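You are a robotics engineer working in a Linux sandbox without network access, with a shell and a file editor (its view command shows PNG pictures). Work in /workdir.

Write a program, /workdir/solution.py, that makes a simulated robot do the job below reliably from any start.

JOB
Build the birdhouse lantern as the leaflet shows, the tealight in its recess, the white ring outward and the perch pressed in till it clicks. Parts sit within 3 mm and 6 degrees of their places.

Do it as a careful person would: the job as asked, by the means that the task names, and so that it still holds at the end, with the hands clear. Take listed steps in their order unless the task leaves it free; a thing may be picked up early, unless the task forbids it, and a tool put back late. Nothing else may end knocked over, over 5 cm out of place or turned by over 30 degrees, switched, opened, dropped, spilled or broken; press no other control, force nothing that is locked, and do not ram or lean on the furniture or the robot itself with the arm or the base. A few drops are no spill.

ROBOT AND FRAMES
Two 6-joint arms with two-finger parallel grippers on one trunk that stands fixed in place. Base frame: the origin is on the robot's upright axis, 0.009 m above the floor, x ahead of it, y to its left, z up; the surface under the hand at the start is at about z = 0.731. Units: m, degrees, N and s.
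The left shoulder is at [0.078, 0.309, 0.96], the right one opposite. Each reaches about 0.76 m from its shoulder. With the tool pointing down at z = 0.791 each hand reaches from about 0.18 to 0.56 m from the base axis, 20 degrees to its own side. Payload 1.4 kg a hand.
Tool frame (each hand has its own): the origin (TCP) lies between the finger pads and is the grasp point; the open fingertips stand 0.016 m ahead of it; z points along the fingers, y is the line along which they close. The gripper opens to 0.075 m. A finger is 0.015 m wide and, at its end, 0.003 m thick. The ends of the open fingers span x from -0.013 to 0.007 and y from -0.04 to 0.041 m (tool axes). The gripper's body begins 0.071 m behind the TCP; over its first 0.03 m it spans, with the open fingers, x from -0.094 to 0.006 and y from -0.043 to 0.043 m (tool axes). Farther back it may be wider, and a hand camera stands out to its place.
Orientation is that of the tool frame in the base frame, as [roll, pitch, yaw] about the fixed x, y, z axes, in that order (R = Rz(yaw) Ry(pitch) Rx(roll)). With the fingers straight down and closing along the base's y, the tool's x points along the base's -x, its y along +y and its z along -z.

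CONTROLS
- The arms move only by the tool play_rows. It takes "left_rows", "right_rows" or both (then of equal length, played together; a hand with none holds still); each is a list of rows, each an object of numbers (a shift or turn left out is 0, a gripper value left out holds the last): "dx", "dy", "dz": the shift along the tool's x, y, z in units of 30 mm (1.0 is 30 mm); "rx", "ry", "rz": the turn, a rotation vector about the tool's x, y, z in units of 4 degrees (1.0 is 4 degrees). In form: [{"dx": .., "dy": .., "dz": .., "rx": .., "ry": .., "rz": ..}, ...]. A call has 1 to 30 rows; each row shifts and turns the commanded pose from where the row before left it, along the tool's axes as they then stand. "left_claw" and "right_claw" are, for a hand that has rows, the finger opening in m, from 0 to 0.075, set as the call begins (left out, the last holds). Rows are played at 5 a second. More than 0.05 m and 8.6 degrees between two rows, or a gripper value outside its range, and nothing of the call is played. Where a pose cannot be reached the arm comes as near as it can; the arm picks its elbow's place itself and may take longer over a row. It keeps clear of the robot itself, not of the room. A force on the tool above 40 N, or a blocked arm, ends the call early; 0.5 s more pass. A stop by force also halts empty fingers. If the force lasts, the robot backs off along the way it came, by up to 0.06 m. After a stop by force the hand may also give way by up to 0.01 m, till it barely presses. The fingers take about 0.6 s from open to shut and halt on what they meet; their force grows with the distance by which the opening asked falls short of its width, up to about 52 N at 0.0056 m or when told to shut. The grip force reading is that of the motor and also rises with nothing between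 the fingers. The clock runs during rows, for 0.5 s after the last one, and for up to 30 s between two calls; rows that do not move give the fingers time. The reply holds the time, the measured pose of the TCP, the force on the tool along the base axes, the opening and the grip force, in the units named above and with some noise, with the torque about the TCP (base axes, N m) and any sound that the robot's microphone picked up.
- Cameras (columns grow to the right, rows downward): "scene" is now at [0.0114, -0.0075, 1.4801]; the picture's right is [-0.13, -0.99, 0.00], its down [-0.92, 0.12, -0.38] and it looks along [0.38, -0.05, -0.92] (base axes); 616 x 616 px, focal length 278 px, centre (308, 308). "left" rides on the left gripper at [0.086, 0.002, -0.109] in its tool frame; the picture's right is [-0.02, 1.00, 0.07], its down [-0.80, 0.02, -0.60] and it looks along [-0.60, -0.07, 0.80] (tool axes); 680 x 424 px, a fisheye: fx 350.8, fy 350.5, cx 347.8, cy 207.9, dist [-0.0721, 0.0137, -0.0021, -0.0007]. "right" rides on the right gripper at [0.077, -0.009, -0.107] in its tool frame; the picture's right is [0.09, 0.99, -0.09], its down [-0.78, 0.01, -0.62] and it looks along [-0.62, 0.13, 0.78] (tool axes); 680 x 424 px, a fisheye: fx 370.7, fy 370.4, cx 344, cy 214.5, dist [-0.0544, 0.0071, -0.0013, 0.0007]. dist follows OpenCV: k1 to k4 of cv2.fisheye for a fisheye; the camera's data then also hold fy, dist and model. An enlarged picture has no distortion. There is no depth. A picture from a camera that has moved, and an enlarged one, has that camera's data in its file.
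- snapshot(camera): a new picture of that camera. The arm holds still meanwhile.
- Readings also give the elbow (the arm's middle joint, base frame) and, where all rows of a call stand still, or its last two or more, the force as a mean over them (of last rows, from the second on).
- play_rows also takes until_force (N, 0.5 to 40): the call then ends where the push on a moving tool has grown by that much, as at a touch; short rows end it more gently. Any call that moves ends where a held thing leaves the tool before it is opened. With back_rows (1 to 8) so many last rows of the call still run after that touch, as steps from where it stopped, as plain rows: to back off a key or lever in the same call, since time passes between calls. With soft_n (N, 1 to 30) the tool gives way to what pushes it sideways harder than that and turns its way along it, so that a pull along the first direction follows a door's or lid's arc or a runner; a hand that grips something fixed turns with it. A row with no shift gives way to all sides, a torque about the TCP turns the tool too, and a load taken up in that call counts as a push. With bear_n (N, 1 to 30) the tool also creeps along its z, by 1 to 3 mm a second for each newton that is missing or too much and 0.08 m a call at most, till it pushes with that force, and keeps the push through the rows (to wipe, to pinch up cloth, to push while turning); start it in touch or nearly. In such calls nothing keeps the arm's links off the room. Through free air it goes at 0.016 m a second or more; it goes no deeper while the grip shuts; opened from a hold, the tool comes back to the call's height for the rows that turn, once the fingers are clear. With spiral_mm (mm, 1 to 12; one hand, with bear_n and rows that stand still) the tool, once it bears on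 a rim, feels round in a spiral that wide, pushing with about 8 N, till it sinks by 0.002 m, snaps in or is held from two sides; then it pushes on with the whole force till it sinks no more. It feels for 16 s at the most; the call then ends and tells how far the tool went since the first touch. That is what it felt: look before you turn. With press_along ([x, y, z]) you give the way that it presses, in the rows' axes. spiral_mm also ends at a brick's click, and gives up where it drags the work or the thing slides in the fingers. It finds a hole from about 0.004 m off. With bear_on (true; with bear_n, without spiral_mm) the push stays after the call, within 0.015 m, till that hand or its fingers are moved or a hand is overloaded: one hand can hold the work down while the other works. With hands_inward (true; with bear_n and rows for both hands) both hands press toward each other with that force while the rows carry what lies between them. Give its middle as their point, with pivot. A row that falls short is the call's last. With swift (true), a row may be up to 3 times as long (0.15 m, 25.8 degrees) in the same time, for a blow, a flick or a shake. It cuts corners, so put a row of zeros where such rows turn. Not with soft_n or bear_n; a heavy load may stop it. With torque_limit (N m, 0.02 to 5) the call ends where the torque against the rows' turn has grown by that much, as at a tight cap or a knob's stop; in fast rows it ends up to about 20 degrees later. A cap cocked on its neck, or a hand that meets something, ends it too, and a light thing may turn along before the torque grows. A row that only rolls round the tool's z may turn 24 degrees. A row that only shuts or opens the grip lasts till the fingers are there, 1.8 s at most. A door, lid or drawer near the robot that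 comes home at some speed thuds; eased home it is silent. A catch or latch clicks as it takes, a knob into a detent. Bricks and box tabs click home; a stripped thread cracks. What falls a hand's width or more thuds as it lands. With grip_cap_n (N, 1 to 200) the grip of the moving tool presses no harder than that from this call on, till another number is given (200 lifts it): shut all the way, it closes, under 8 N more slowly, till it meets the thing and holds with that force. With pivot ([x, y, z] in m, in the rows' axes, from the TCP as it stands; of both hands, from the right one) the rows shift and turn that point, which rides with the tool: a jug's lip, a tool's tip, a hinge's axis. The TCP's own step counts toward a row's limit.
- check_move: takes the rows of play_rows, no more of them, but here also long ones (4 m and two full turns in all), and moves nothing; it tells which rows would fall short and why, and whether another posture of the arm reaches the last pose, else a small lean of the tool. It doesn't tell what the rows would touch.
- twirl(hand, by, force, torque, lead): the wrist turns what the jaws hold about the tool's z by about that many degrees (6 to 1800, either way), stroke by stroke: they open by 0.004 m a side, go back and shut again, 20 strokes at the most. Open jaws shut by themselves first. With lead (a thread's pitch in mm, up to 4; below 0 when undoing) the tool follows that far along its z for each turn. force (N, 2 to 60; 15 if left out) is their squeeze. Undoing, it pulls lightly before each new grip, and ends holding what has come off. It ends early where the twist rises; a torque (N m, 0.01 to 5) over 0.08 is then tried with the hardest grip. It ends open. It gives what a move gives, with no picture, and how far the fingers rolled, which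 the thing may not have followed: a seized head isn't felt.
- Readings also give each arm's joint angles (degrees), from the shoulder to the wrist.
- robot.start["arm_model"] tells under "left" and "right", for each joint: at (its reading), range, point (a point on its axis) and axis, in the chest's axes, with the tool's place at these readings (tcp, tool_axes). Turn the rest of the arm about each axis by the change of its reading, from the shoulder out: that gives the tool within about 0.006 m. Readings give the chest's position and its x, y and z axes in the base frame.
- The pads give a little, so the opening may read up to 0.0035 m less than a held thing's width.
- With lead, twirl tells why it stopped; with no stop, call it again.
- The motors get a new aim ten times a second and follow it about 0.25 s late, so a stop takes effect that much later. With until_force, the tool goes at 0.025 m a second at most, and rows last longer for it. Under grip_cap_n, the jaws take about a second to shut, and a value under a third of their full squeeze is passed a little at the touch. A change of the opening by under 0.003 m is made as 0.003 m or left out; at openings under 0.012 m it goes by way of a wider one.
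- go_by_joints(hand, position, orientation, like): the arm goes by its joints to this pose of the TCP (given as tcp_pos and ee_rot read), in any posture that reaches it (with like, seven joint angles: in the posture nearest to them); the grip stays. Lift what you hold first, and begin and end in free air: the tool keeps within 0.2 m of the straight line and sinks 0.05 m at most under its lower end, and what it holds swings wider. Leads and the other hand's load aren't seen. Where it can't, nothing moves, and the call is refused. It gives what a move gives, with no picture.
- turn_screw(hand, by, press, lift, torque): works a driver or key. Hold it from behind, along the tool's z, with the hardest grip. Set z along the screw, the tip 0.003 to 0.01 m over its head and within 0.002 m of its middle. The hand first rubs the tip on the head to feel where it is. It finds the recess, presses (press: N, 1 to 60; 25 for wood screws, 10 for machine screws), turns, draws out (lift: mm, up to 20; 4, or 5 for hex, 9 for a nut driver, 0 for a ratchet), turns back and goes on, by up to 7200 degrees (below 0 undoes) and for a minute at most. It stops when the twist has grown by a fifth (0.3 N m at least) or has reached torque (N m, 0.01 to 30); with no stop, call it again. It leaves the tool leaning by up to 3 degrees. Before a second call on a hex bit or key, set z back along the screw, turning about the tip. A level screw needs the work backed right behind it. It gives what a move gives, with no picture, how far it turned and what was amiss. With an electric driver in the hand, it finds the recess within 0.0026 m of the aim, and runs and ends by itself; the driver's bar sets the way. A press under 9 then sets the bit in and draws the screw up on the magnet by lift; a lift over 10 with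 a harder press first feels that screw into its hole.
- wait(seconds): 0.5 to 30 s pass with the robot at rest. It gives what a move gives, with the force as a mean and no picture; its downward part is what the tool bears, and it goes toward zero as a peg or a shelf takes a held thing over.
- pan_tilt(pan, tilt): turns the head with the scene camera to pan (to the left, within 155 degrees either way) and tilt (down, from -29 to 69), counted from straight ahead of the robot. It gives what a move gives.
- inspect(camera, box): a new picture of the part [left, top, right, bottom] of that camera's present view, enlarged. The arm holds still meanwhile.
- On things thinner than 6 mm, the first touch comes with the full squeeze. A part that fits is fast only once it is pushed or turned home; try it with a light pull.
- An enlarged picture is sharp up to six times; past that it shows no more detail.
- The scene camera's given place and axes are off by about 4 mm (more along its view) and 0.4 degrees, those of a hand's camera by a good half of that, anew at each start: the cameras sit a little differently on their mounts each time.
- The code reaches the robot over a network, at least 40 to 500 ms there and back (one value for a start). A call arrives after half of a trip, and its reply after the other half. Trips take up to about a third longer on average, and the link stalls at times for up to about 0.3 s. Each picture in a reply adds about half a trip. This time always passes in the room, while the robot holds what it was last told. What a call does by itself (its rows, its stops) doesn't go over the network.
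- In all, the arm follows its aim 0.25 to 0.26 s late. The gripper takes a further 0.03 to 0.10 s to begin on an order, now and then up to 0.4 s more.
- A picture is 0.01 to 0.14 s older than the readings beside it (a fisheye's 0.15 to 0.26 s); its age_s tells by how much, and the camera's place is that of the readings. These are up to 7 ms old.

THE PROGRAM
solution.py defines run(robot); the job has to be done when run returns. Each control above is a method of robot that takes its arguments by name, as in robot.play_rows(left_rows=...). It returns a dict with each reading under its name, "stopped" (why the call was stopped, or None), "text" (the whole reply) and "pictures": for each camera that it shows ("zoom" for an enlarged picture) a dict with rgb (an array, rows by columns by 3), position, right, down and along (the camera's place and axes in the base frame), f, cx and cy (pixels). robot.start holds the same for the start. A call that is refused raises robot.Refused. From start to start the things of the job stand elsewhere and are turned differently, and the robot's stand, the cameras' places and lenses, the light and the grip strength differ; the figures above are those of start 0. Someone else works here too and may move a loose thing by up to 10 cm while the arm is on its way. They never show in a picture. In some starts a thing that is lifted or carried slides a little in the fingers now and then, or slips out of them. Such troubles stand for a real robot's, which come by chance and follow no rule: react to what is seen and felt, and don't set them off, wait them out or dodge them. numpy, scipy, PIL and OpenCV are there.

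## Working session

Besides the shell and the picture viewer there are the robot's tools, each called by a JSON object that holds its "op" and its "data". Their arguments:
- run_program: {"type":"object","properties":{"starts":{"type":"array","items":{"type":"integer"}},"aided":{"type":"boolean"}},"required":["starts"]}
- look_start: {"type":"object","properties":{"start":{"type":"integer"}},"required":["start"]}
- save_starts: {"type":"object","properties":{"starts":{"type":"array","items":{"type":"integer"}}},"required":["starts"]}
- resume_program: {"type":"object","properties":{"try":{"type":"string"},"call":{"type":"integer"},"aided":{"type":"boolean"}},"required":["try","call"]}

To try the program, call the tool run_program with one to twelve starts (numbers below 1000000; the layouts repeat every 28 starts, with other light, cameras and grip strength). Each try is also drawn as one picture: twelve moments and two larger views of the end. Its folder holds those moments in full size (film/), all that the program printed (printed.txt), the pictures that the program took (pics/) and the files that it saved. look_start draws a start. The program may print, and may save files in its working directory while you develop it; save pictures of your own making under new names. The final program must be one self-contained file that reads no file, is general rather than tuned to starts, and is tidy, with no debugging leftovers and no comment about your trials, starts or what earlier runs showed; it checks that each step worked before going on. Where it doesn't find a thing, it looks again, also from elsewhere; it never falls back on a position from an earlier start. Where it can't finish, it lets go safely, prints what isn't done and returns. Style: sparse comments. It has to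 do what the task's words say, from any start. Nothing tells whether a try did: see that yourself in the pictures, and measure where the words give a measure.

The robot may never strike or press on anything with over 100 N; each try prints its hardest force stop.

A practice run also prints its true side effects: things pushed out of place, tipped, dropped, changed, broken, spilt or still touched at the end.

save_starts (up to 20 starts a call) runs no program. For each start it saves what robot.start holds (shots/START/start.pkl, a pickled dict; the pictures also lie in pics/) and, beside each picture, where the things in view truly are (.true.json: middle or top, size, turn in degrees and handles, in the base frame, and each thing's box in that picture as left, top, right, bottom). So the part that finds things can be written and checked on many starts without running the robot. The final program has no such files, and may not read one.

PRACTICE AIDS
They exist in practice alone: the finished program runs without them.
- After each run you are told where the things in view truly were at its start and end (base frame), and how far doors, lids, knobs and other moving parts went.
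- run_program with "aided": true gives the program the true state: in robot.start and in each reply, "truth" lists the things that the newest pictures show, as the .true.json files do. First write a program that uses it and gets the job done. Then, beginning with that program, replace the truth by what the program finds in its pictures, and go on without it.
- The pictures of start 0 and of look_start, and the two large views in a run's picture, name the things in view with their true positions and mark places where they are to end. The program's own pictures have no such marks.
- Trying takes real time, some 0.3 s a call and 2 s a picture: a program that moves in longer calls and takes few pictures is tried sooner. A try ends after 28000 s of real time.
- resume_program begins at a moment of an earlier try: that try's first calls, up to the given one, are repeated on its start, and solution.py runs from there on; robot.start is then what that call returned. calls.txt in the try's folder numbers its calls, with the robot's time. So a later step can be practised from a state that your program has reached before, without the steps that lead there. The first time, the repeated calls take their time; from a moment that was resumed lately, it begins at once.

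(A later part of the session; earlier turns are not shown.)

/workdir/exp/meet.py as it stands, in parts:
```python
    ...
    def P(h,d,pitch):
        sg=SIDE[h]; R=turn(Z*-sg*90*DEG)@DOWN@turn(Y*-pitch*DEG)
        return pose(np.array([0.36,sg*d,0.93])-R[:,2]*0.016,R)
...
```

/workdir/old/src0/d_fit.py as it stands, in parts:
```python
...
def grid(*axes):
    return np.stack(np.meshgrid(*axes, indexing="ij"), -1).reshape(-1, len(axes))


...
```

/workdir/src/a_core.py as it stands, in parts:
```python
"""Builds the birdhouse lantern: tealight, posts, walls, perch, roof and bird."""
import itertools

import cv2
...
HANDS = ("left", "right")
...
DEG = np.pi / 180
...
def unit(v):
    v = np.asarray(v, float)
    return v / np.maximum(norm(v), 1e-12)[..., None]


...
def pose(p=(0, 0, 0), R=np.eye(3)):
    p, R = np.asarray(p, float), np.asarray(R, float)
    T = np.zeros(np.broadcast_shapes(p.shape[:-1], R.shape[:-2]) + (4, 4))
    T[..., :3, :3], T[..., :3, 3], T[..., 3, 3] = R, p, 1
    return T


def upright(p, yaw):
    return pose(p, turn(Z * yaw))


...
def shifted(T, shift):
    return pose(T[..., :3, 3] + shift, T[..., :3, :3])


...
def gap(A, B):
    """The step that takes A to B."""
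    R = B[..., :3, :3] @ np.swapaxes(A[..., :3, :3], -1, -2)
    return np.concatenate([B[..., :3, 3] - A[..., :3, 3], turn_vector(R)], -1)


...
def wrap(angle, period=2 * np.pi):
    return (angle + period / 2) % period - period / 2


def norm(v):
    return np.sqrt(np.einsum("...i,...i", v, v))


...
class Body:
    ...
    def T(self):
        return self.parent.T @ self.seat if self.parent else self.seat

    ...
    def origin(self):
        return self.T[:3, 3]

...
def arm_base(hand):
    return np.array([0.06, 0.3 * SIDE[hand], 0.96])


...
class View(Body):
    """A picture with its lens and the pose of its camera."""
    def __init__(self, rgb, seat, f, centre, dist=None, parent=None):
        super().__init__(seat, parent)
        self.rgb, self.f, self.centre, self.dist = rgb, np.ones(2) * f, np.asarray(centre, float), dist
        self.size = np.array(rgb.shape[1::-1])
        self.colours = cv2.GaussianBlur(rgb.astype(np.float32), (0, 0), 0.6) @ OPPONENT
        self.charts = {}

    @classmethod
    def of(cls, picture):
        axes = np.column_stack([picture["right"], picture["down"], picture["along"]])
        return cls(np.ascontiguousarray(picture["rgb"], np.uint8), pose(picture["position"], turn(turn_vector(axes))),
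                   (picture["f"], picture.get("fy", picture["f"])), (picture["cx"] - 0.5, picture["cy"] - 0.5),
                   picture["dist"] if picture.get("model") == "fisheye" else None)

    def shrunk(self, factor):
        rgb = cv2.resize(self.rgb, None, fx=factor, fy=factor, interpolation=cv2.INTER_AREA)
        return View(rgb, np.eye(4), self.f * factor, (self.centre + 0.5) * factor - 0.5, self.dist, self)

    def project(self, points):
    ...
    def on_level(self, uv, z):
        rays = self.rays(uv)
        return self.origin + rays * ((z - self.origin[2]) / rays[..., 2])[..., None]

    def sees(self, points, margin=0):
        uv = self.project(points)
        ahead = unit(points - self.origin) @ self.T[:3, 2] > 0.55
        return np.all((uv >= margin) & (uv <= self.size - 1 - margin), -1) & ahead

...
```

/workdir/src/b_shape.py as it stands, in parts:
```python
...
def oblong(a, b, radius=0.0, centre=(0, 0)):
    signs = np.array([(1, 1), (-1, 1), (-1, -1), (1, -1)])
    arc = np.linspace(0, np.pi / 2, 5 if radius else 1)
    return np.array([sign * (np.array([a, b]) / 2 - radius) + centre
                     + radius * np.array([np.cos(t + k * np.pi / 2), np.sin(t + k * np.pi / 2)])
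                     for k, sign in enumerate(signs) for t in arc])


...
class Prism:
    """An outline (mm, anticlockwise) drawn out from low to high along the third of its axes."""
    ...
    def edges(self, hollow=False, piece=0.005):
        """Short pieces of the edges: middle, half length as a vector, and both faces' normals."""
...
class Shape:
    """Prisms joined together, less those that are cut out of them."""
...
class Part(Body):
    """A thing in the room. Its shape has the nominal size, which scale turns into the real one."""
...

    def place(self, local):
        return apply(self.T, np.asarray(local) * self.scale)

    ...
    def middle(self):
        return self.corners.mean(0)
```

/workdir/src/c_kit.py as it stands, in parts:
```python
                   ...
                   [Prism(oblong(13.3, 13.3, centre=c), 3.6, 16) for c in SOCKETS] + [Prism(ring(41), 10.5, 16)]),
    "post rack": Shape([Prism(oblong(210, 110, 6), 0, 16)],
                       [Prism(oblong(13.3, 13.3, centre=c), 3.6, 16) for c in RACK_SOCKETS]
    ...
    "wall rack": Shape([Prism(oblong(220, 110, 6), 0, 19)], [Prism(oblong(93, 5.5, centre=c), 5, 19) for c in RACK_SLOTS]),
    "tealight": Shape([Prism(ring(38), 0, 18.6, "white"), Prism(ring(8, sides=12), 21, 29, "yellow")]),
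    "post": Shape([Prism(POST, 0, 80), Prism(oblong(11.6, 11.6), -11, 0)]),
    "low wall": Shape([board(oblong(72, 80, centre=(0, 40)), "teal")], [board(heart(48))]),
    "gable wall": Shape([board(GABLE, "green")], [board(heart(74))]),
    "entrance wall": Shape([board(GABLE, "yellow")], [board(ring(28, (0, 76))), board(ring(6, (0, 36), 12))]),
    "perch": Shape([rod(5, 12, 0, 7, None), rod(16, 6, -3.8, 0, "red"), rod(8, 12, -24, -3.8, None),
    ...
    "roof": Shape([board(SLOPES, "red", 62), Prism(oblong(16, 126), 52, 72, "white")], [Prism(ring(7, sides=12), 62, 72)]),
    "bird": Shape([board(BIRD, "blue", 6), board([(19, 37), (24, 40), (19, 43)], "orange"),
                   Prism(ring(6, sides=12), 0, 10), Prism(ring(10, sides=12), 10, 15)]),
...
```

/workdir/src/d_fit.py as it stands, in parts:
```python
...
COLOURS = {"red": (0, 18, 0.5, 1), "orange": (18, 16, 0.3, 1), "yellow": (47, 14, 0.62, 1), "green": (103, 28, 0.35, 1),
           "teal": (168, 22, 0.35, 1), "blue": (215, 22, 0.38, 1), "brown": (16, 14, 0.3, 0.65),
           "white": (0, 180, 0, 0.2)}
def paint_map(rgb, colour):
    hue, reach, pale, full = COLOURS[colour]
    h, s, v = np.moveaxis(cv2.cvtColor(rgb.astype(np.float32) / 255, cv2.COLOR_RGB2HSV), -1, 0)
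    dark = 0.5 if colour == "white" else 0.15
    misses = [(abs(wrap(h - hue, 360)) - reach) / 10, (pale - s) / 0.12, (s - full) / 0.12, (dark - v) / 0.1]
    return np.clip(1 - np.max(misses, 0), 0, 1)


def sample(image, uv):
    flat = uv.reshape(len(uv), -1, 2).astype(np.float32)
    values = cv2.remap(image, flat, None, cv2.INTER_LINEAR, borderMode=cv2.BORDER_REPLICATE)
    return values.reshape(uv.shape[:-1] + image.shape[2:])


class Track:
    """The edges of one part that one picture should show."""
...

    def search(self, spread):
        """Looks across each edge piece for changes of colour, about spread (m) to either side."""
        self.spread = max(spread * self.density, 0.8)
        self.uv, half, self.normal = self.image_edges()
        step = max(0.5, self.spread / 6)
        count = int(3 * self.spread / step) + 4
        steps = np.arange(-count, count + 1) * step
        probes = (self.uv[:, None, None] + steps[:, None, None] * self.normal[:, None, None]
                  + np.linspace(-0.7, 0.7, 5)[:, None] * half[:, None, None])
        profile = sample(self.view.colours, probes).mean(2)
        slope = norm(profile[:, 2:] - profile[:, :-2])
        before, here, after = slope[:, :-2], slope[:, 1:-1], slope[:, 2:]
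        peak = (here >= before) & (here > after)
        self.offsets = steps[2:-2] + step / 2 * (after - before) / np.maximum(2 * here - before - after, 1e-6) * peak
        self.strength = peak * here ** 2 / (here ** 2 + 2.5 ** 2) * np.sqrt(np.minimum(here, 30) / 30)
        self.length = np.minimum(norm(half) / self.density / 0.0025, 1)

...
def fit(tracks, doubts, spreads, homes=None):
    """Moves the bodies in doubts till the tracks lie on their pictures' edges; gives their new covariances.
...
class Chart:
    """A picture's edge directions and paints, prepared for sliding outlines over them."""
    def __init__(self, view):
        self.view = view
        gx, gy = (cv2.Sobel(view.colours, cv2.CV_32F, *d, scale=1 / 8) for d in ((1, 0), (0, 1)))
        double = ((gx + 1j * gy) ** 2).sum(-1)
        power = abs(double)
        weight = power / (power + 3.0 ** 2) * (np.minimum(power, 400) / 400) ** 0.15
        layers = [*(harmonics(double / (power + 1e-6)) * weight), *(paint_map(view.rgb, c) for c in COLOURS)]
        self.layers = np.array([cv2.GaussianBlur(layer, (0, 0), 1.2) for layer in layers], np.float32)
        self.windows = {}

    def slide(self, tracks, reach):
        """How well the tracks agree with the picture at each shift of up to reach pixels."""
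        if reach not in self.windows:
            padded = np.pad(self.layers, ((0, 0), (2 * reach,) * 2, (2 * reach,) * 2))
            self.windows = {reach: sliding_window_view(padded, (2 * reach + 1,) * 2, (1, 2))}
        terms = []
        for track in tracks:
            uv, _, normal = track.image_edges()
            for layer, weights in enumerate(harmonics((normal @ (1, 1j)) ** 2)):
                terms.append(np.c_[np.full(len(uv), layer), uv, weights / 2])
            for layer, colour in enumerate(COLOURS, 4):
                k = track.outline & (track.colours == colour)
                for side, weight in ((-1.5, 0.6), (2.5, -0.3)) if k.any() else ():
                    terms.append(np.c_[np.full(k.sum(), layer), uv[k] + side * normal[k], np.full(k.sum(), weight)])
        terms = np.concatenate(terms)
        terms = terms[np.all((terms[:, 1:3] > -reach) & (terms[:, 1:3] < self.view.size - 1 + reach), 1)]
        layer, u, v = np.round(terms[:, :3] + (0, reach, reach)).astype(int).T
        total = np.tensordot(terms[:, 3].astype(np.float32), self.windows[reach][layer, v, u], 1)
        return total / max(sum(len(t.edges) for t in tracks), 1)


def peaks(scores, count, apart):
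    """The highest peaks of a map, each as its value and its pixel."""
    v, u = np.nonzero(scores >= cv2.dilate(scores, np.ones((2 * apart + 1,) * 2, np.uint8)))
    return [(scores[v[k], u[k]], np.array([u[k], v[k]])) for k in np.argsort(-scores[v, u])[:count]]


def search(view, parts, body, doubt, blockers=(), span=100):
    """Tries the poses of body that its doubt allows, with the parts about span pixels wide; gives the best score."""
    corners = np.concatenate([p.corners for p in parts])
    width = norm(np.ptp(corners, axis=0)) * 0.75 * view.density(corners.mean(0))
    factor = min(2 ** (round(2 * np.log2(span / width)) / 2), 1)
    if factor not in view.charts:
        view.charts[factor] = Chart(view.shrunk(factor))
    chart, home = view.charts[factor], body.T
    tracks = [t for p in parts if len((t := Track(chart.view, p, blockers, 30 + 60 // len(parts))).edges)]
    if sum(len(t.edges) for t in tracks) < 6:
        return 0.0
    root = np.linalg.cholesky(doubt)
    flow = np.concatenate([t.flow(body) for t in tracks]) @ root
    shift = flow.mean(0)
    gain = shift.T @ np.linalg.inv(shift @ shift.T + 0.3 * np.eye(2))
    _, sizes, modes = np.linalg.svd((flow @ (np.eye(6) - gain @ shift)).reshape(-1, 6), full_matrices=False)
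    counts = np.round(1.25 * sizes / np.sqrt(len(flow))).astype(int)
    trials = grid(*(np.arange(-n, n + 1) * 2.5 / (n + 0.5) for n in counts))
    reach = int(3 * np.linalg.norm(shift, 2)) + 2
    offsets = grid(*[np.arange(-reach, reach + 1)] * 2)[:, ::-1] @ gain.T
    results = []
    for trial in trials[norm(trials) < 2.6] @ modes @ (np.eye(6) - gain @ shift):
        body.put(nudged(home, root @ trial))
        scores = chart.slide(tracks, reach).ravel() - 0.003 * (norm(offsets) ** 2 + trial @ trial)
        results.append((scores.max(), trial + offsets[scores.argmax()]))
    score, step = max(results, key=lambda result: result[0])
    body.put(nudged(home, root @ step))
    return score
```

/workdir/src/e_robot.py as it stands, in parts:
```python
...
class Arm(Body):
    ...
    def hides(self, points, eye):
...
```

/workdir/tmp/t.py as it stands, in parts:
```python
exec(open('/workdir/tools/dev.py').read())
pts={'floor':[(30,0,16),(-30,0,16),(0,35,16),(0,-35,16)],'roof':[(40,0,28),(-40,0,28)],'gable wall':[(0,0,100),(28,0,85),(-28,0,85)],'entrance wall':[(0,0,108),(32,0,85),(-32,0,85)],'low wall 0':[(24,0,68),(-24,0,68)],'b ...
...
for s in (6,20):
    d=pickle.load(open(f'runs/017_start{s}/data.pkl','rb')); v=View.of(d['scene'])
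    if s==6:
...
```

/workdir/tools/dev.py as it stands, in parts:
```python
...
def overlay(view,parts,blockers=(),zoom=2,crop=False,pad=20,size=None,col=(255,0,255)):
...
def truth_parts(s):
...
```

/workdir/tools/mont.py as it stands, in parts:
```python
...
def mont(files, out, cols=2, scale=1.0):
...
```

View /workdir/tmp/a.png

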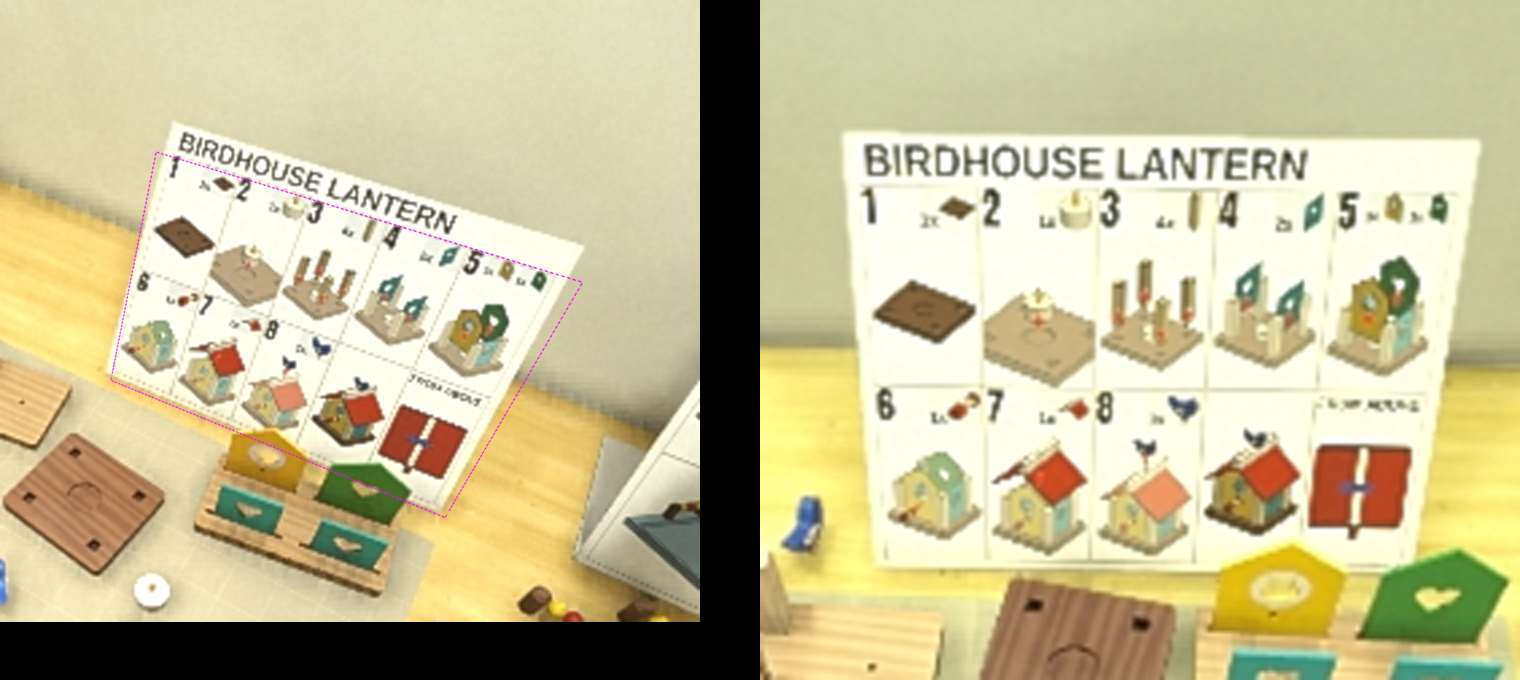

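```bash
cd /workdir && python3 - <<'E'
import re
p='src/c_kit.py'; s=open(p).read()
s=re.sub(r'LEAFLET = .*\n','''LEAFLET = [(0, 0), (170, 0), (162, 281)]
LEAFLET_FACE = np.array([X, [0, 0.5, 0.866], [0, -0.866, 0.5]])
''',s)
s=re.sub(r'    "leaflet": .*\n','''    "leaflet": Shape([Prism(oblong(440, 322, centre=(0, 161)), -3, 0, "white", LEAFLET_FACE)],
                     [Prism(oblong(420, 139, centre=(0, up)), -0.5, 0, None, LEAFLET_FACE) for up in (80, 219)]),
    "plate": Shape([Prism(oblong(300, 820), 810, 893), Prism(oblong(80, 80, centre=(-30, 0)), 893, 1400)]),
''',s)
s=s.replace('LEAFLET = [(0, 0), (170, 0), (162, 281)]\n','')
open(p,'w').write(s)
p='src/d_fit.py'; s=open(p).read()
s=re.sub(r'COLOURS = .*?\}\n','''COLOURS = {"red": (0, 16, 0.52, 1), "yellow": (45, 14, 0.62, 1), "green": (103, 25, 0.4, 1), "teal": (166, 24, 0.35, 1),
           "blue": (218, 18, 0.38, 1), "brown": (20, 13, 0.3, 0.62), "white": (0, 180, 0, 0.2)}
''',s,flags=re.S,count=1)
s=s.replace('''    dark = 0.5 if colour == "white" else 0.15
    misses = [(abs(wrap(h - hue, 360)) - reach) / 10, (pale - s) / 0.12, (s - full) / 0.12, (dark - v) / 0.1]
''','''    dark, light = {"white": (0.5, 1), "brown": (0.15, 0.78)}.get(colour, (0.15, 1))
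    misses = [(abs(wrap(h - hue, 360)) - reach) / 10, (pale - s) / 0.12, (s - full) / 0.12, (dark - v) / 0.1, (v - light) / 0.2]
''')
open(p,'w').write(s)
p='src/c_kit.py'; s=open(p).read(); s=s.replace(', "orange")',')'); open(p,'w').write(s)
E
cat > src/f_find.py <<'E'


# ---------------------------------------------------------------- finding things on the bench

# the colour by which a thing is spotted, and the width of that patch (m)
PATCHES = {"floor": ("brown", 0.12), "roof": ("red", 0.12), "bird": ("blue", 0.022), "perch": ("red", 0.015),
           "tealight": ("white", 0.034), "gable wall": ("green", 0.06), "entrance wall": ("yellow", 0.06),
           "low wall": ("teal", 0.06)}
FINE = (2, 1.2, 0.7, 0.4)


def overhead(views, f=700):
    """Joins pictures of the scene camera into one that looks straight down."""
    right = unit(views[0].T[:3, 0] * (1, 1, 0))
    R, size = np.column_stack([right, np.cross(-Z, right), -Z]), (int(1.8 * f), int(1.25 * f))
    centre, rgb = (size[0] / 2, size[1] + 0.12 * f), np.zeros((*size[::-1], 3), np.uint8)

    def lens(focal, middle):
        return np.array([[focal, 0, middle[0]], [0, focal, middle[1]], [0, 0, 1]])

    for view in views:
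        H = lens(f, centre) @ R.T @ view.T[:3, :3] @ np.linalg.inv(lens(view.f[0], view.centre))
        cv2.warpPerspective(view.rgb, H, size, rgb, borderMode=cv2.BORDER_TRANSPARENT)
    return View(rgb, pose(views[0].origin, R), f, centre)


def likeness(tracks):
    """How well fitted tracks agree with their pictures in edges and in colour, from 0 to 1."""
    tracks = [t for t in tracks if len(t.edges)]
    total = sum(t.extent for t in tracks)
    return sum(t.support * (0.4 + 0.6 * t.paint()) * t.extent for t in tracks) / (total + 0.005)


class Survey:
    """Pictures of the bench from the scene camera, in which things are found."""

    def __init__(self, wide, tiles, level, blockers):
        self.wide, self.tiles, self.level, self.blockers = wide, tiles, level, list(blockers)
        self.map = overhead([wide, *tiles])

    def refine(self, part, sigmas, others=(), spreads=FINE):
        tracks = [Track(tile, part, [part, *others, *self.blockers]) for tile in self.tiles]
        fit(tracks, {part: part.doubt(sigmas, pose(part.origin))}, spreads)
        return likeness(tracks)

    def seeds(self, part):
        """Where the part, turned as it is, would have to be to explain each patch of its colour."""
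        if part.kind not in PATCHES:
            uv, spread, mark = grid(*(np.arange(100, n, 200) for n in self.map.size)), 42, part.middle
        else:
            colour, width = PATCHES[part.kind]
            chart = self.map.charts.get(0.5) or self.map.charts.setdefault(0.5, Chart(self.map.shrunk(0.5)))
            uv, spread = 2 * chart.patches(colour, width * chart.view.f[0] / (self.map.origin[2] - self.level)), 6 + 150 * width
            mark = part.place(part.shape.edges[part.shape.colours == colour, 0].mean(0))
        return self.map.on_level(uv, mark[2]) - mark, spread

    def find(self, kind, scale, rests=(np.eye(4),), near=None, rise=0):
        """The best match for a thing of that kind in one of these resting poses, with its likeness."""
        found = []
        for rest, yaw in itertools.product(rests, np.arange(0, SYMMETRY.get(kind, 360), 30)):
            model = Part(kind, upright(Z * self.level, yaw * DEG) @ rest, scale)
            shifts, spread = self.seeds(model)
            for shift in shifts:
                part = model.at(shifted(model.T, shift))
                if near is None or norm(part.middle - near[0]) < near[1] + 0.003 * spread:
                    doubt = part.doubt([spread, spread, rise, 0, 0, 7], pose(part.middle))
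                    found.append((search(self.map, [part], part, doubt, [part], 80), part))
        found.sort(key=lambda f: -f[0])
        best = [part for _, part in found[:10]]
        return max(((self.refine(part, [3, 3, rise, 0, 0, 4]), part) for part in best), key=lambda f: f[0])

    def best_of(self, options, sigmas, others=()):
        return max(((self.refine(part, sigmas, others, FINE[1:]), part) for part in options), key=lambda f: f[0])

    def leaflets(self):
        """The leaflets that stand behind the work."""
        found = []
        for u, v, swing in grid(np.linspace(0.06, 0.94, 9), np.linspace(0.3, 0.55, 4), (-45, -15, 15, 45)):
            foot = self.wide.on_level(self.wide.size * (u, v), self.level)
            part = Part("leaflet", upright(foot, np.arctan2(foot[1], foot[0]) + (swing - 90) * DEG))
            found.append((search(self.wide, [part], part, part.doubt([40, 40, 0, 0, 0, 7]), (), 60), part))
        found = [(search(self.wide, [p], p, p.doubt([12, 12, 6, 0, 0, 3]), self.blockers, 150), p)
                 for _, p in sorted(found, key=lambda f: -f[0])[:40]]
        leaflets = []
        for score, part in sorted(found, key=lambda f: -f[0]):
            if score > 0.3 and all(norm(part.origin - other.origin) > 0.42 for other in leaflets):
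                leaflets.append(part)
        return leaflets
E
python3 - <<'E'
p='/workdir/src/d_fit.py'; s=open(p).read()
a=s.index('\n\ndef peaks('); b=s.index('\n\ndef search(')
s=s[:a]+'''
    def patches(self, colour, width, count=12):
        """The pixels where the clearest patches of that colour and about that width are."""
        if (colour, width) not in self.spots:
            paint = self.layers[4 + list(COLOURS).index(colour)]
            scores = cv2.GaussianBlur(paint, (0, 0), 0.3 * width) - 0.9 * cv2.GaussianBlur(paint, (0, 0), 0.7 * width)
            v, u = np.nonzero((scores >= cv2.dilate(scores, np.ones((7, 7), np.uint8))) & (scores > 0.03))
            self.spots[colour, width] = np.c_[u, v][np.argsort(-scores[v, u])[:count]]
        return self.spots[colour, width]
'''+s[b:]
s=s.replace("        self.windows = {}\n\n    def slide","        self.windows, self.spots = {}, {}\n\n    def slide")
s=s.replace('''        if reach not in self.windows:
            padded = np.pad(self.layers, ((0, 0), (2 * reach,) * 2, (2 * reach,) * 2))
            self.windows = {reach: sliding_window_view(padded, (2 * reach + 1,) * 2, (1, 2))}
''','''        if self.border < 2 * reach:
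            self.border = 2 * reach + 8
            self.padded = np.pad(self.layers, ((0, 0), (self.border,) * 2, (self.border,) * 2))
        windows = sliding_window_view(self.padded, (2 * reach + 1,) * 2, (1, 2))
''').replace("self.windows, self.spots = {}, {}","self.padded, self.border, self.spots = self.layers, 0, {}")
s=s.replace("terms[:, :3] + (0, reach, reach)","terms[:, :3] + np.array([0, 1, 1]) * (self.border - reach)").replace("self.windows[reach][layer","windows[layer")
open(p,'w').write(s)
p='/workdir/src/c_kit.py'; s=open(p).read()
s+='''SYMMETRY = {"floor": 180, "roof": 180, "gable wall": 180, "low wall": 180, "wall rack": 180, "tealight": 15}
'''
open(p,'w').write(s)
E
cat > tmp/surv.py <<'E'
exec(open('/workdir/tools/dev.py').read())
ims=[]
for f in sys.argv[1:]:
    s=int(f.split('start')[1].split('/')[0]); d=pickle.load(open(f+'/data.pkl','rb')); P,sc,z0=truth_parts(s)
    S=Survey(View.of(d['scene']),[View.of(t) for t in d['tiles']],z0,[Part('plate',np.eye(4))]); out=[]; ps=[]
    for k in ('floor','roof','post rack','gable wall','bird','perch','tealight'):
        t=time.time(); q,p=S.find(k,sc,[pose(Z*(P[k].origin[2]-z0))]); g=gap(P[k].T,p.T); ps.append(p)
        out.append('%s %.2f %.0f/%.0f %.1fs'%(k[:5],q,norm(g[:3])*1000,wrap(g[5]/DEG,SYMMETRY.get(k,360)),time.time()-t))
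    t=time.time(); L=S.leaflets(); print(s,*out,len(L),'%.1fs'%(time.time()-t),sep=' | ',flush=True)
    ims.append(overlay(S.wide,ps+L,zoom=1)[60:430])
mont(ims,'tmp/a.png',3)
E
python3 tmp/surv.py runs/017_start*
```

```text
0 | floor 0.99 5/-0 2.2s | roof 0.70 7/-0 1.0s | post  0.76 8/-0 11.1s | gable 0.54 4/1 0.6s | bird 0.71 6/0 0.7s | perch 0.94 5/-0 0.7s | teali 0.44 352/3 0.1s | 4 | 1.0s
1 | floor 0.99 6/0 2.2s | roof 0.71 6/-0 1.8s | post  0.77 409/9 9.7s | gable 0.55 9/2 0.6s | bird 0.46 5/0 0.4s | perch 0.86 5/0 0.7s | teali 0.76 457/1 0.1s | 3 | 1.0s
10 | floor 0.96 2/-0 2.5s | roof 0.80 3/0 1.9s | post  0.81 434/23 13.5s | gable 0.46 7/-4 0.4s | bird 0.66 5/0 0.4s | perch 0.95 3/0 0.6s | teali 0.32 376/-2 0.1s | 3 | 0.9s
11 | floor 0.62 10/1 2.1s | roof 0.80 7/0 1.1s | post  0.70 369/17 12.1s | gable 0.45 23/6 0.7s | bird 0.58 17/0 0.7s | perch 0.89 8/-1 0.7s | teali 0.62 16/-0 0.1s | 4 | 0.9s
15 | floor 0.90 2/-0 2.2s | roof 0.83 3/0 1.2s | post  0.85 915/23 10.2s | gable 0.51 6/-1 0.9s | bird 0.52 3/1 0.3s | perch 0.93 3/0 0.7s | teali 0.44 156/5 0.1s | 3 | 1.1s
18 | floor 0.84 4/-0 1.9s | roof 0.77 4/0 0.9s | post  0.78 4/-0 9.8s | gable 0.42 7/1 0.6s | bird 0.59 7/-0 0.5s | perch 0.89 4/0 0.6s | teali 0.46 396/0 0.1s | 4 | 1.0s
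2 | floor 0.72 11/0 2.3s | roof 0.84 8/-0 1.6s | post  0.78 476/-172 12.6s | gable 0.48 19/1 0.3s | bird 0.70 10/0 0.4s | perch 0.92 10/-1 0.6s | teali 0.34 532/-6 0.1s | 4 | 1.0s
20 | floor 0.51 4/0 1.9s | roof 0.90 3/-0 0.7s | post  0.74 3/-1 10.3s | gable 0.52 13/2 0.6s | bird 0.53 2/-0 0.4s | perch 0.81 4/0 0.7s | teali 0.46 771/1 0.1s | 4 | 1.0sbash:  3217 Killed                     python3 tmp/surv.py runs/017_start*
```

View /workdir/tmp/a.png

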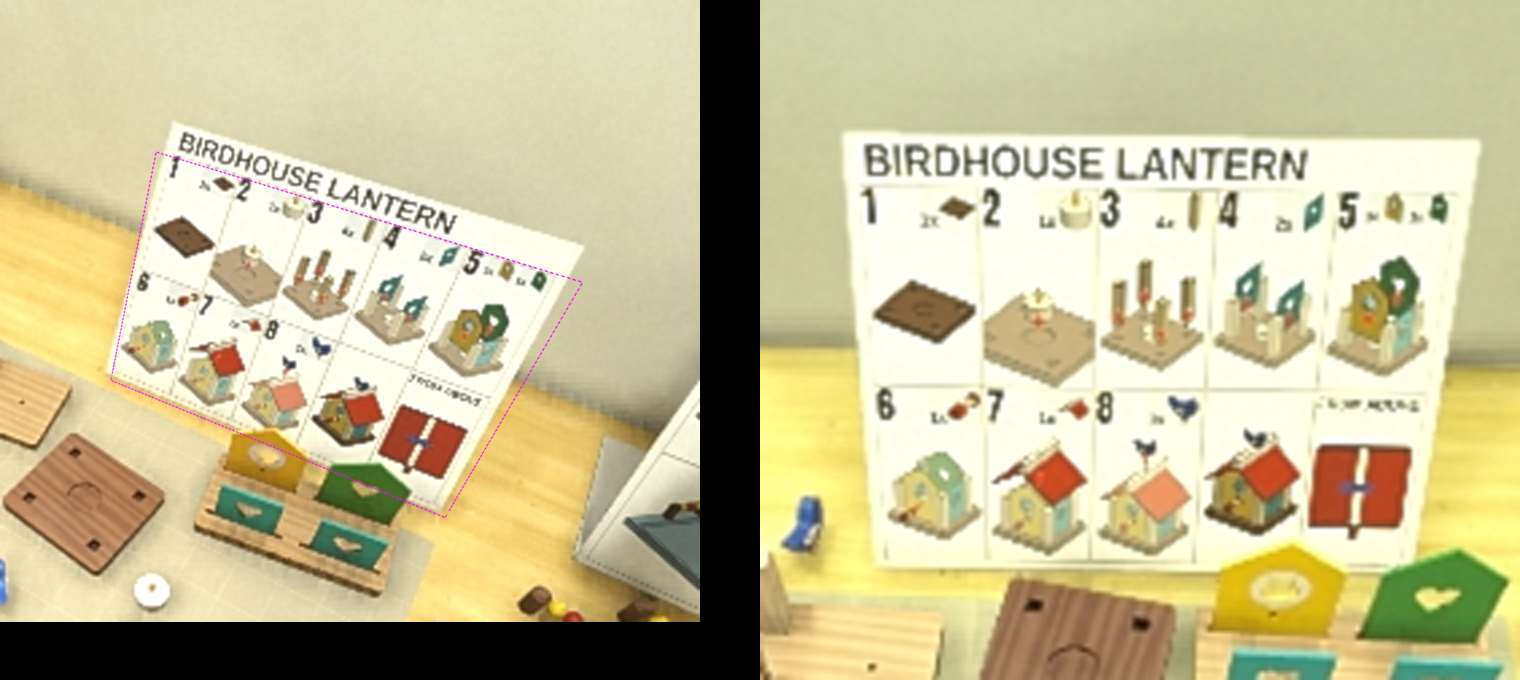

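```bash
cd /workdir && python3 - <<'E'
p='src/a_core.py'; s=open(p).read()
s=s.replace("        self.charts = {}\n","").replace("import itertools\n","import functools\nimport itertools\n")
open(p,'w').write(s)
p='src/d_fit.py'; s=open(p).read()
s=s.replace('''    if factor not in view.charts:
        view.charts[factor] = Chart(view.shrunk(factor))
    chart, home = view.charts[factor], body.T
''','''    chart, home = chart_of(view, factor), body.T
''').replace('''def search(view''','''@functools.lru_cache(5)
def chart_of(view, factor):
    return Chart(view.shrunk(factor))


def search(view''').replace("count=12):","count=150):")
open(p,'w').write(s)
p='src/f_find.py'; s=open(p).read()
a=s.index('class Survey')
s=s[:a]+'''def best_first(scored):
    return sorted(scored, key=lambda entry: -entry[0])


def find_leaflets(view, level):
    found = []
    for u, v, swing in grid(np.linspace(0.06, 0.94, 9), np.linspace(0.3, 0.55, 4), (-45, -15, 15, 45)):
        foot = view.on_level(view.size * (u, v), level)
        part = Part("leaflet", upright(foot, np.arctan2(foot[1], foot[0]) + (swing - 90) * DEG))
        found.append((search(view, [part], part, part.doubt([40, 40, 0, 0, 0, 7]), (), 60), part))
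    leaflets = []
    for score, part in best_first((search(view, [p], p, p.doubt([12, 12, 6, 0, 0, 3]), (), 150), p)
                                  for _, p in best_first(found)[:50]):
        if score > 0.3 and view.sees(part.middle) and all(norm(part.middle - p.middle) > 0.42 for p in leaflets):
            leaflets.append(part)
            part.score = score
    return leaflets


class Survey:
    """Pictures of the bench from the scene camera, in which things are found."""

    def __init__(self, wide, tiles, level, blockers):
        self.tiles, self.level, self.blockers = tiles, level, list(blockers)
        self.map = overhead([wide, *tiles])

    def refine(self, part, sigmas, others=(), spreads=FINE):
        tracks = [Track(tile, part, [part, *others, *self.blockers]) for tile in self.tiles]
        fit(tracks, {part: part.doubt(sigmas, pose(part.origin))}, spreads)
        return likeness(tracks)

    def seeds(self, part, near):
        """Shifts that would put the part on each patch of its colour, and their spread (mm)."""
        if part.kind in PATCHES:
            (colour, width), chart = PATCHES[part.kind], chart_of(self.map, 0.5)
            uv = 2 * chart.patches(colour, width * chart.view.f[0] / (self.map.origin[2] - self.level))
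            mark, spread, count = part.place(part.shape.edges[part.shape.colours == colour, 0].mean(0)), 6 + 150 * width, 14
        else:
            uv = grid(*(np.arange(60, n, 120) for n in self.map.size))
            mark, spread, count = part.middle, 25, len(uv)
        spots = self.map.on_level(uv, mark[2])
        good = np.min([norm((spots - arm_base(hand))[:, :2]) for hand in HANDS], 0) < 0.8
        if near is not None:
            good &= norm((spots - near)[:, :2]) < 0.22
        for leaflet in (b for b in self.blockers if getattr(b, "kind", None) == "leaflet"):
            good &= ~leaflet.hides(spots + Z * 0.02, self.map.origin)
        return spots[good][:count] - mark, spread

    def find(self, kind, scale, rests=(np.eye(4),), near=None, rise=0):
        """Matches for a thing of that kind in one of these resting poses, each with its likeness, the best first."""
        found, distinct = [], []
        for rest, yaw in itertools.product(rests, range(0, SYMMETRY.get(kind, 360), 30)):
            model = Part(kind, upright(Z * self.level, yaw * DEG) @ rest, scale)
            shifts, spread = self.seeds(model, near)
            for shift in shifts:
                part = model.at(shifted(model.T, shift))
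                doubt = part.doubt([spread, spread, rise, 0, 0, 7], pose(part.middle))
                found.append((search(self.map, [part], part, doubt, [part], 70), part))
        for _, part in best_first(found):
            if len(distinct) < 8 and all(norm(part.corners - p.corners).max() > 0.006 for p in distinct):
                distinct.append(part)
        return best_first((self.refine(part, [3, 3, rise, 0, 0, 4]), part) for part in distinct)
'''
open(p,'w').write(s)
p='src/c_kit.py'; s=open(p).read(); s=s.replace('"wall rack": 180','"post rack": 180'); open(p,'w').write(s)
E
cat > tmp/surv.py <<'E'
exec(open('/workdir/tools/dev.py').read())
ims=[]
for f in sys.argv[1:]:
    s=int(f.split('start')[1].split('/')[0]); d=pickle.load(open(f+'/data.pkl','rb')); P,sc,z0=truth_parts(s); w=View.of(d['scene'])
    L=find_leaflets(w,z0)
    S=Survey(w,[View.of(t) for t in d['tiles']],z0,[Part('plate',np.eye(4))]+L); out=[]; ps=[]
    for k in ('post rack','tealight'):
        t=time.time(); F=S.find(k,sc,[pose(Z*(P[k].origin[2]-z0))]); q,p=F[0]; g=gap(P[k].T,p.T); ps.append(p)
        out.append('%s %.2f (%.2f) %.0f/%.0f %.1fs'%(k[:5],q,max([0]+[a for a,b in F if norm(b.origin-p.origin)>.03]),norm(g[:3])*1000,wrap(g[5]/DEG,SYMMETRY.get(k,360)),time.time()-t))
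    print(s,*out,np.round([l.score for l in L],2),sep=' | ',flush=True)
    ims.append(overlay(w,ps+L,zoom=1)[60:430])
mont(ims,'tmp/a.png',3)
E
python3 tmp/surv.py runs/017_start*
```

```text
0 | post  0.71 (0.65) 8/-0 2.5s | teali 0.44 (0.31) 352/3 0.5s | [0.5  0.45 0.37 0.37 0.33]
1 | post  0.74 (0.65) 5/-0 2.6s | teali 0.76 (0.67) 457/1 0.4s | [0.63 0.49 0.47]
10 | post  0.77 (0.73) 2/-0 3.2s | teali 0.26 (0.24) 423/1 0.4s | [0.47 0.44 0.39]
11 | post  0.63 (0.61) 484/-9 2.3s | teali 0.30 (0.23) 446/-1 0.4s | [0.43 0.39 0.38 0.32]
15 | post  0.71 (0.68) 3/-0 2.8s | teali 0.29 (0.29) 421/6 0.4s | [0.54 0.45 0.32]
18 | post  0.78 (0.73) 4/-0 2.3s | teali 0.38 (0.24) 470/-6 0.3s | [0.46 0.4  0.39 0.31]
2 | post  0.78 (0.76) 476/8 2.7s | teali 0.27 (0.24) 628/7 0.4s | [0.52 0.5  0.41 0.32]
20 | post  0.91 (0.71) 820/24 2.2s | teali 0.72 (0.69) 531/-0 0.4s | [0.6  0.59 0.5  0.41]
26 | post  0.76 (0.69) 5/-0 2.9s | teali 0.65 (0.29) 6/0 0.4s | [0.43 0.41 0.39]
3 | post  0.77 (0.71) 4/0 1.9s | teali 0.28 (0.26) 178/0 0.4s | [0.49 0.46 0.38 0.38]
6 | post  0.74 (0.59) 11/-0 2.6s | teali 0.28 (0.25) 503/1 0.4s | [0.55 0.47 0.32]
9 | post  0.68 (0.67) 449/18 3.3s | teali 0.33 (0.31) 307/-0 0.5s | [0.5  0.45 0.37 0.36]
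```

View /workdir/tmp/a.png

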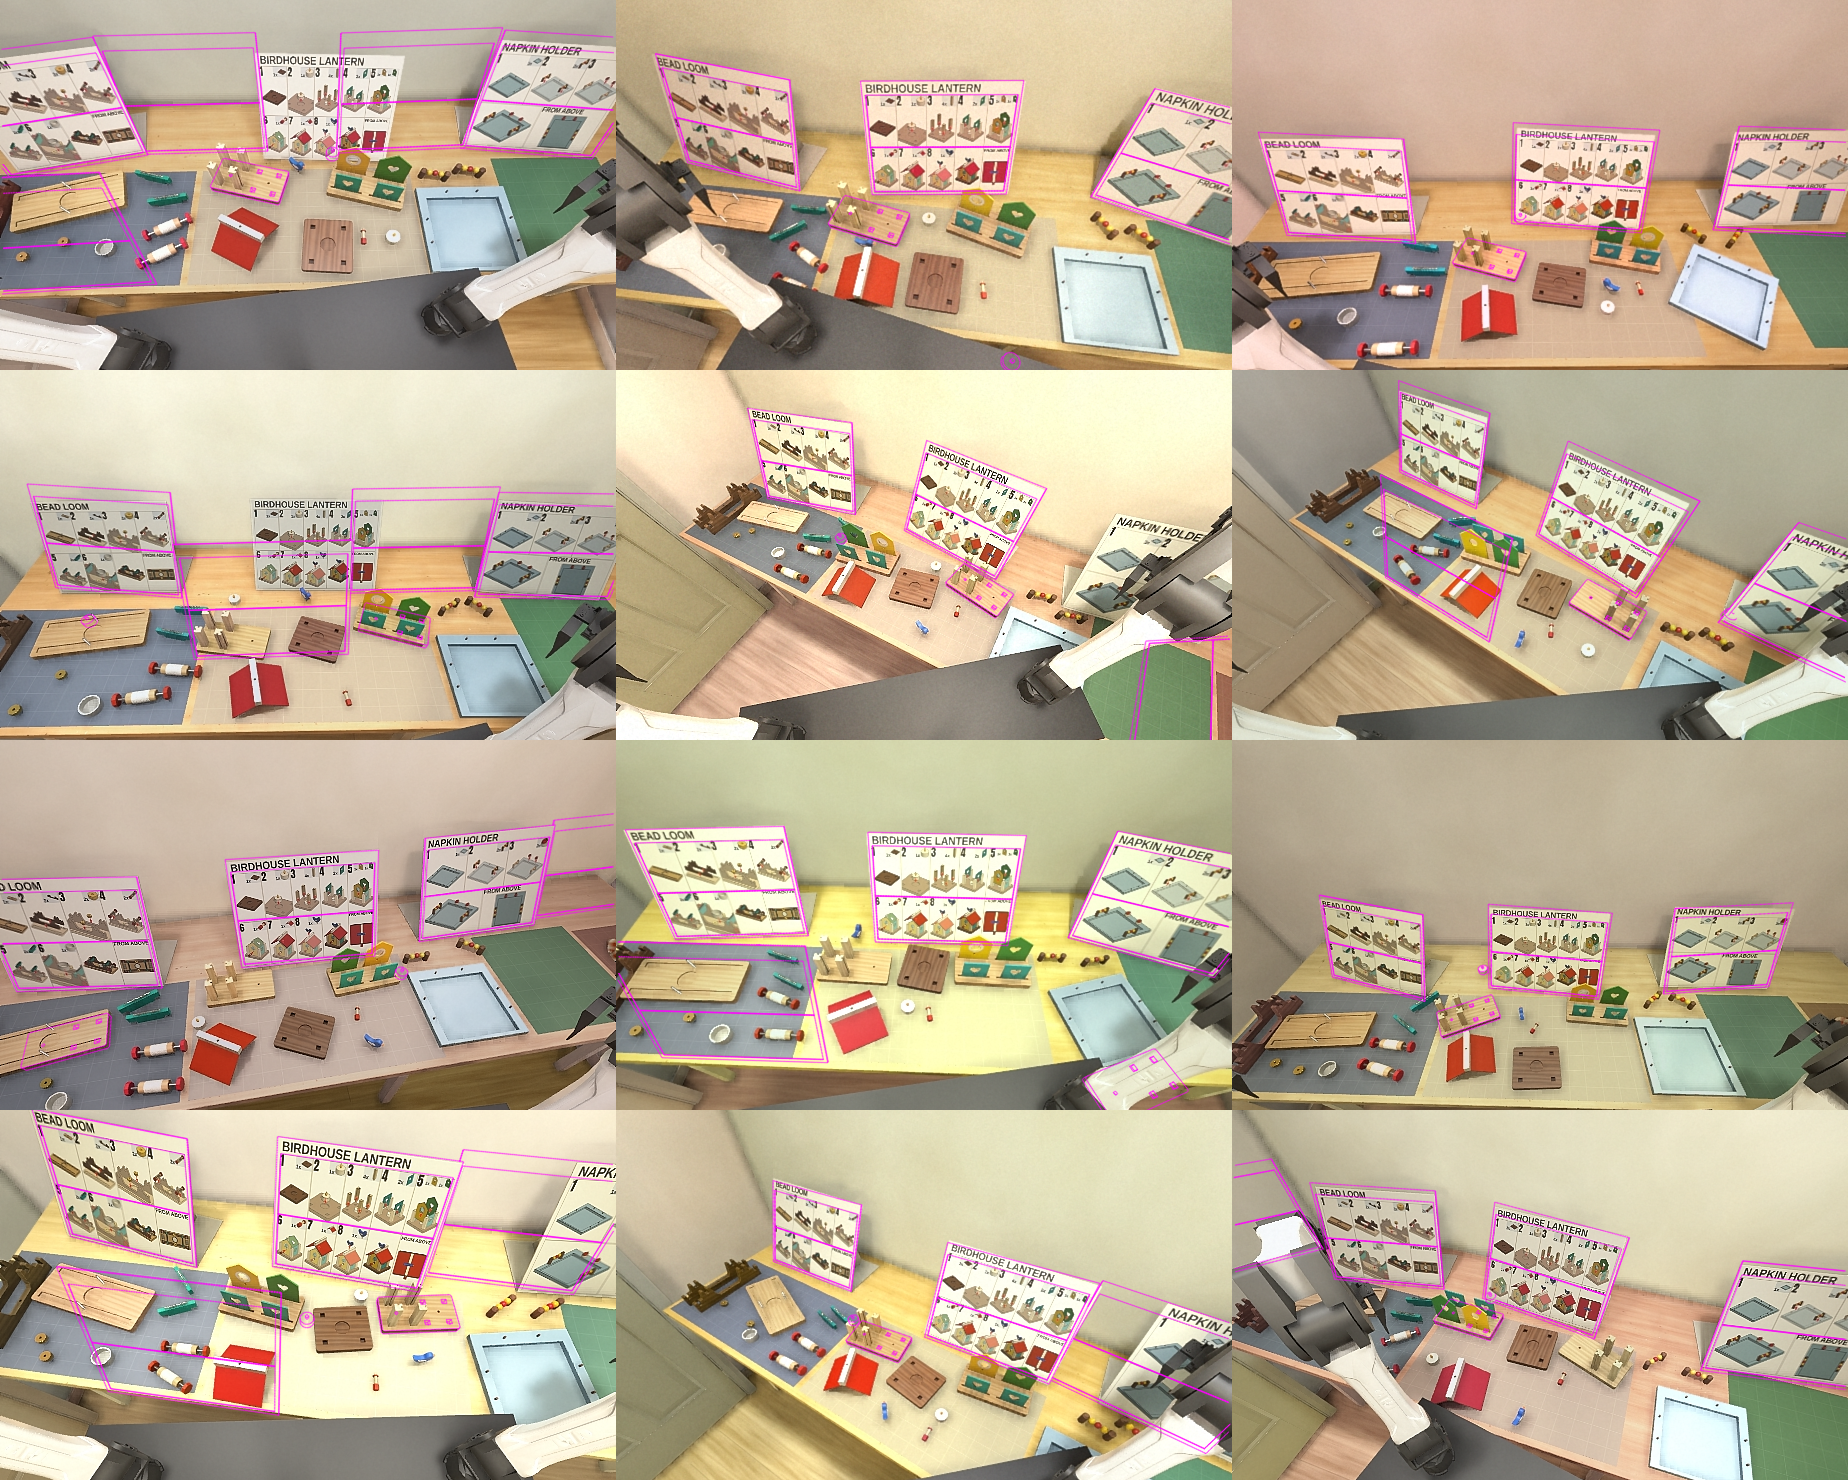

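```bash
cd /workdir && python3 - <<'E'
p='src/d_fit.py'; s=open(p).read()
a=s.index('    dark, light = '); b=s.index('    return np.clip(1 - np.max(misses')
s=s[:a]+'''    if colour == "white":
        return np.clip((full - s) / 0.35, 0, 1) * np.clip((v - 0.35) / 0.55, 0, 1)
    light = 0.78 if colour == "brown" else 1
    misses = [(abs(wrap(h - hue, 360)) - reach) / 10, (pale - s) / 0.12, (s - full) / 0.12, (0.15 - v) / 0.1, (v - light) / 0.2]
'''+s[b:]
s=s.replace('"white": (0, 180, 0, 0.2)','"white": (0, 180, 0, 0.42)')
open(p,'w').write(s)
p='src/b_shape.py'; s=open(p).read()
s=s.replace('''    def place(self, local):''','''    def rescale(self, factor, eye):
        """Changes size and distance together, so that the part looks the same from eye."""
        centre = np.zeros(3) if self.parent else eye
        self.seat, self.scale = shifted(self.seat, (self.seat[:3, 3] - centre) * (factor - 1)), self.scale * factor

    def place(self, local):''')
open(p,'w').write(s)
p='src/f_find.py'; s=open(p).read()
a=s.index('def find_leaflets'); b=s.index('class Survey')
s=s[:a]+'''def print_marks(view, leaflet):
    """How much a leaflet's face looks like paper with a bold title, from 0 to 1."""
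    def face(across, up):
        return sample(view.rgb, view.project(leaflet.place(grid(across, up, [0]) @ LEAFLET_FACE / 1000))[None])[0]

    paper = np.median(face(range(-200, 200, 20), range(20, 300, 20)), 0)
    rim = np.mean(norm(face(range(-200, 200, 10), (14, 150, 286)) / paper - 1) < 0.25)
    title = face(range(-200, 0, 2), (298, 303, 308)).reshape(5, -1, 3)
    ink = np.median((title.max(-1) < 0.72 * paper.max()).mean(1))
    return min(ink / 0.25, (1 - ink) / 0.2, 1) * min(rim / 0.7, 1) * (paper.min() > 0.68 * paper.max())


def find_leaflets(view, level):
    found, leaflets = [], []
    for u, v, swing in grid(np.linspace(0.06, 0.94, 9), np.linspace(0.3, 0.55, 4), (-45, -15, 15, 45)):
        foot = view.on_level(view.size * (u, v), level)
        part = Part("leaflet", upright(foot, np.arctan2(foot[1], foot[0]) + (swing - 90) * DEG))
        found.append((search(view, [part], part, part.doubt([40, 40, 20, 0, 0, 7]), (), 60), part))
    found = [(search(view, [p], p, p.doubt([12, 12, 20, 0, 0, 3]), (), 130) * print_marks(view, p), p)
             for _, p in best_first(found)[:60]]
    for score, part in best_first(found):
        part.rescale((view.origin[2] - level) / (view.origin[2] - part.origin[2]), view.origin)
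        if score > 0.22 and view.sees(part.middle) and all(norm(part.middle - p.middle) > 0.42 for p in leaflets):
            leaflets.append(part)
            part.score = score
    return leaflets


'''+s[b:]
s=s.replace('''        for leaflet in (b for b in self.blockers if getattr(b, "kind", None) == "leaflet"):
            good &= ~leaflet.hides(spots + Z * 0.02, self.map.origin)''','''        for blocker in self.blockers:
            good &= ~blocker.hides(spots + Z * 0.015, self.map.origin)''')
open(p,'w').write(s)
E
python3 tmp/surv.py runs/017_start*
```

```text
0 | post  0.74 (0.71) 508/30 2.8s | teali 0.68 (0.28) 5/-0 0.5s | [0.64 0.62 0.43]
1 | post  0.74 (0.65) 5/-0 2.9s | teali 0.64 (0.30) 4/-7 0.5s | [0.6  0.48 0.42]
10 | post  0.77 (0.75) 2/-0 3.7s | teali 0.61 (0.43) 3/-7 0.4s | [0.57 0.55 0.42]
11 | post  0.67 (0.63) 12/0 3.3s | teali 0.63 (0.46) 16/-0 0.5s | [0.53 0.47 0.37]
15 | post  0.80 (0.72) 518/12 2.3s | teali 0.40 (0.32) 637/0 0.5s | [0.55 0.43 0.24]
18 | post  0.78 (0.64) 4/-0 3.0s | teali 0.70 (0.38) 4/6 0.4s | [0.55 0.54]
2 | post  0.78 (0.76) 476/8 3.1s | teali 0.64 (0.34) 12/-7 0.5s | [0.51 0.5  0.35]
20 | post  0.71 (0.70) 3/-1 2.9s | teali 0.67 (0.34) 4/-7 0.4s | [0.59 0.54 0.49]
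26 | post  0.76 (0.69) 5/-0 3.3s | teali 0.64 (0.28) 6/0 0.5s | [0.49 0.42 0.38]
3 | post  0.71 (0.69) 4/0 2.3s | teali 0.72 (0.25) 3/1 0.5s | [0.49 0.43 0.28 0.23]
6 | post  0.74 (0.59) 11/-0 3.0s | teali 0.71 (0.37) 8/1 0.5s | [0.55 0.52]
9 | post  0.68 (0.67) 449/18 3.6s | teali 0.59 (0.28) 7/6 0.5s | [0.57 0.5  0.35]
```

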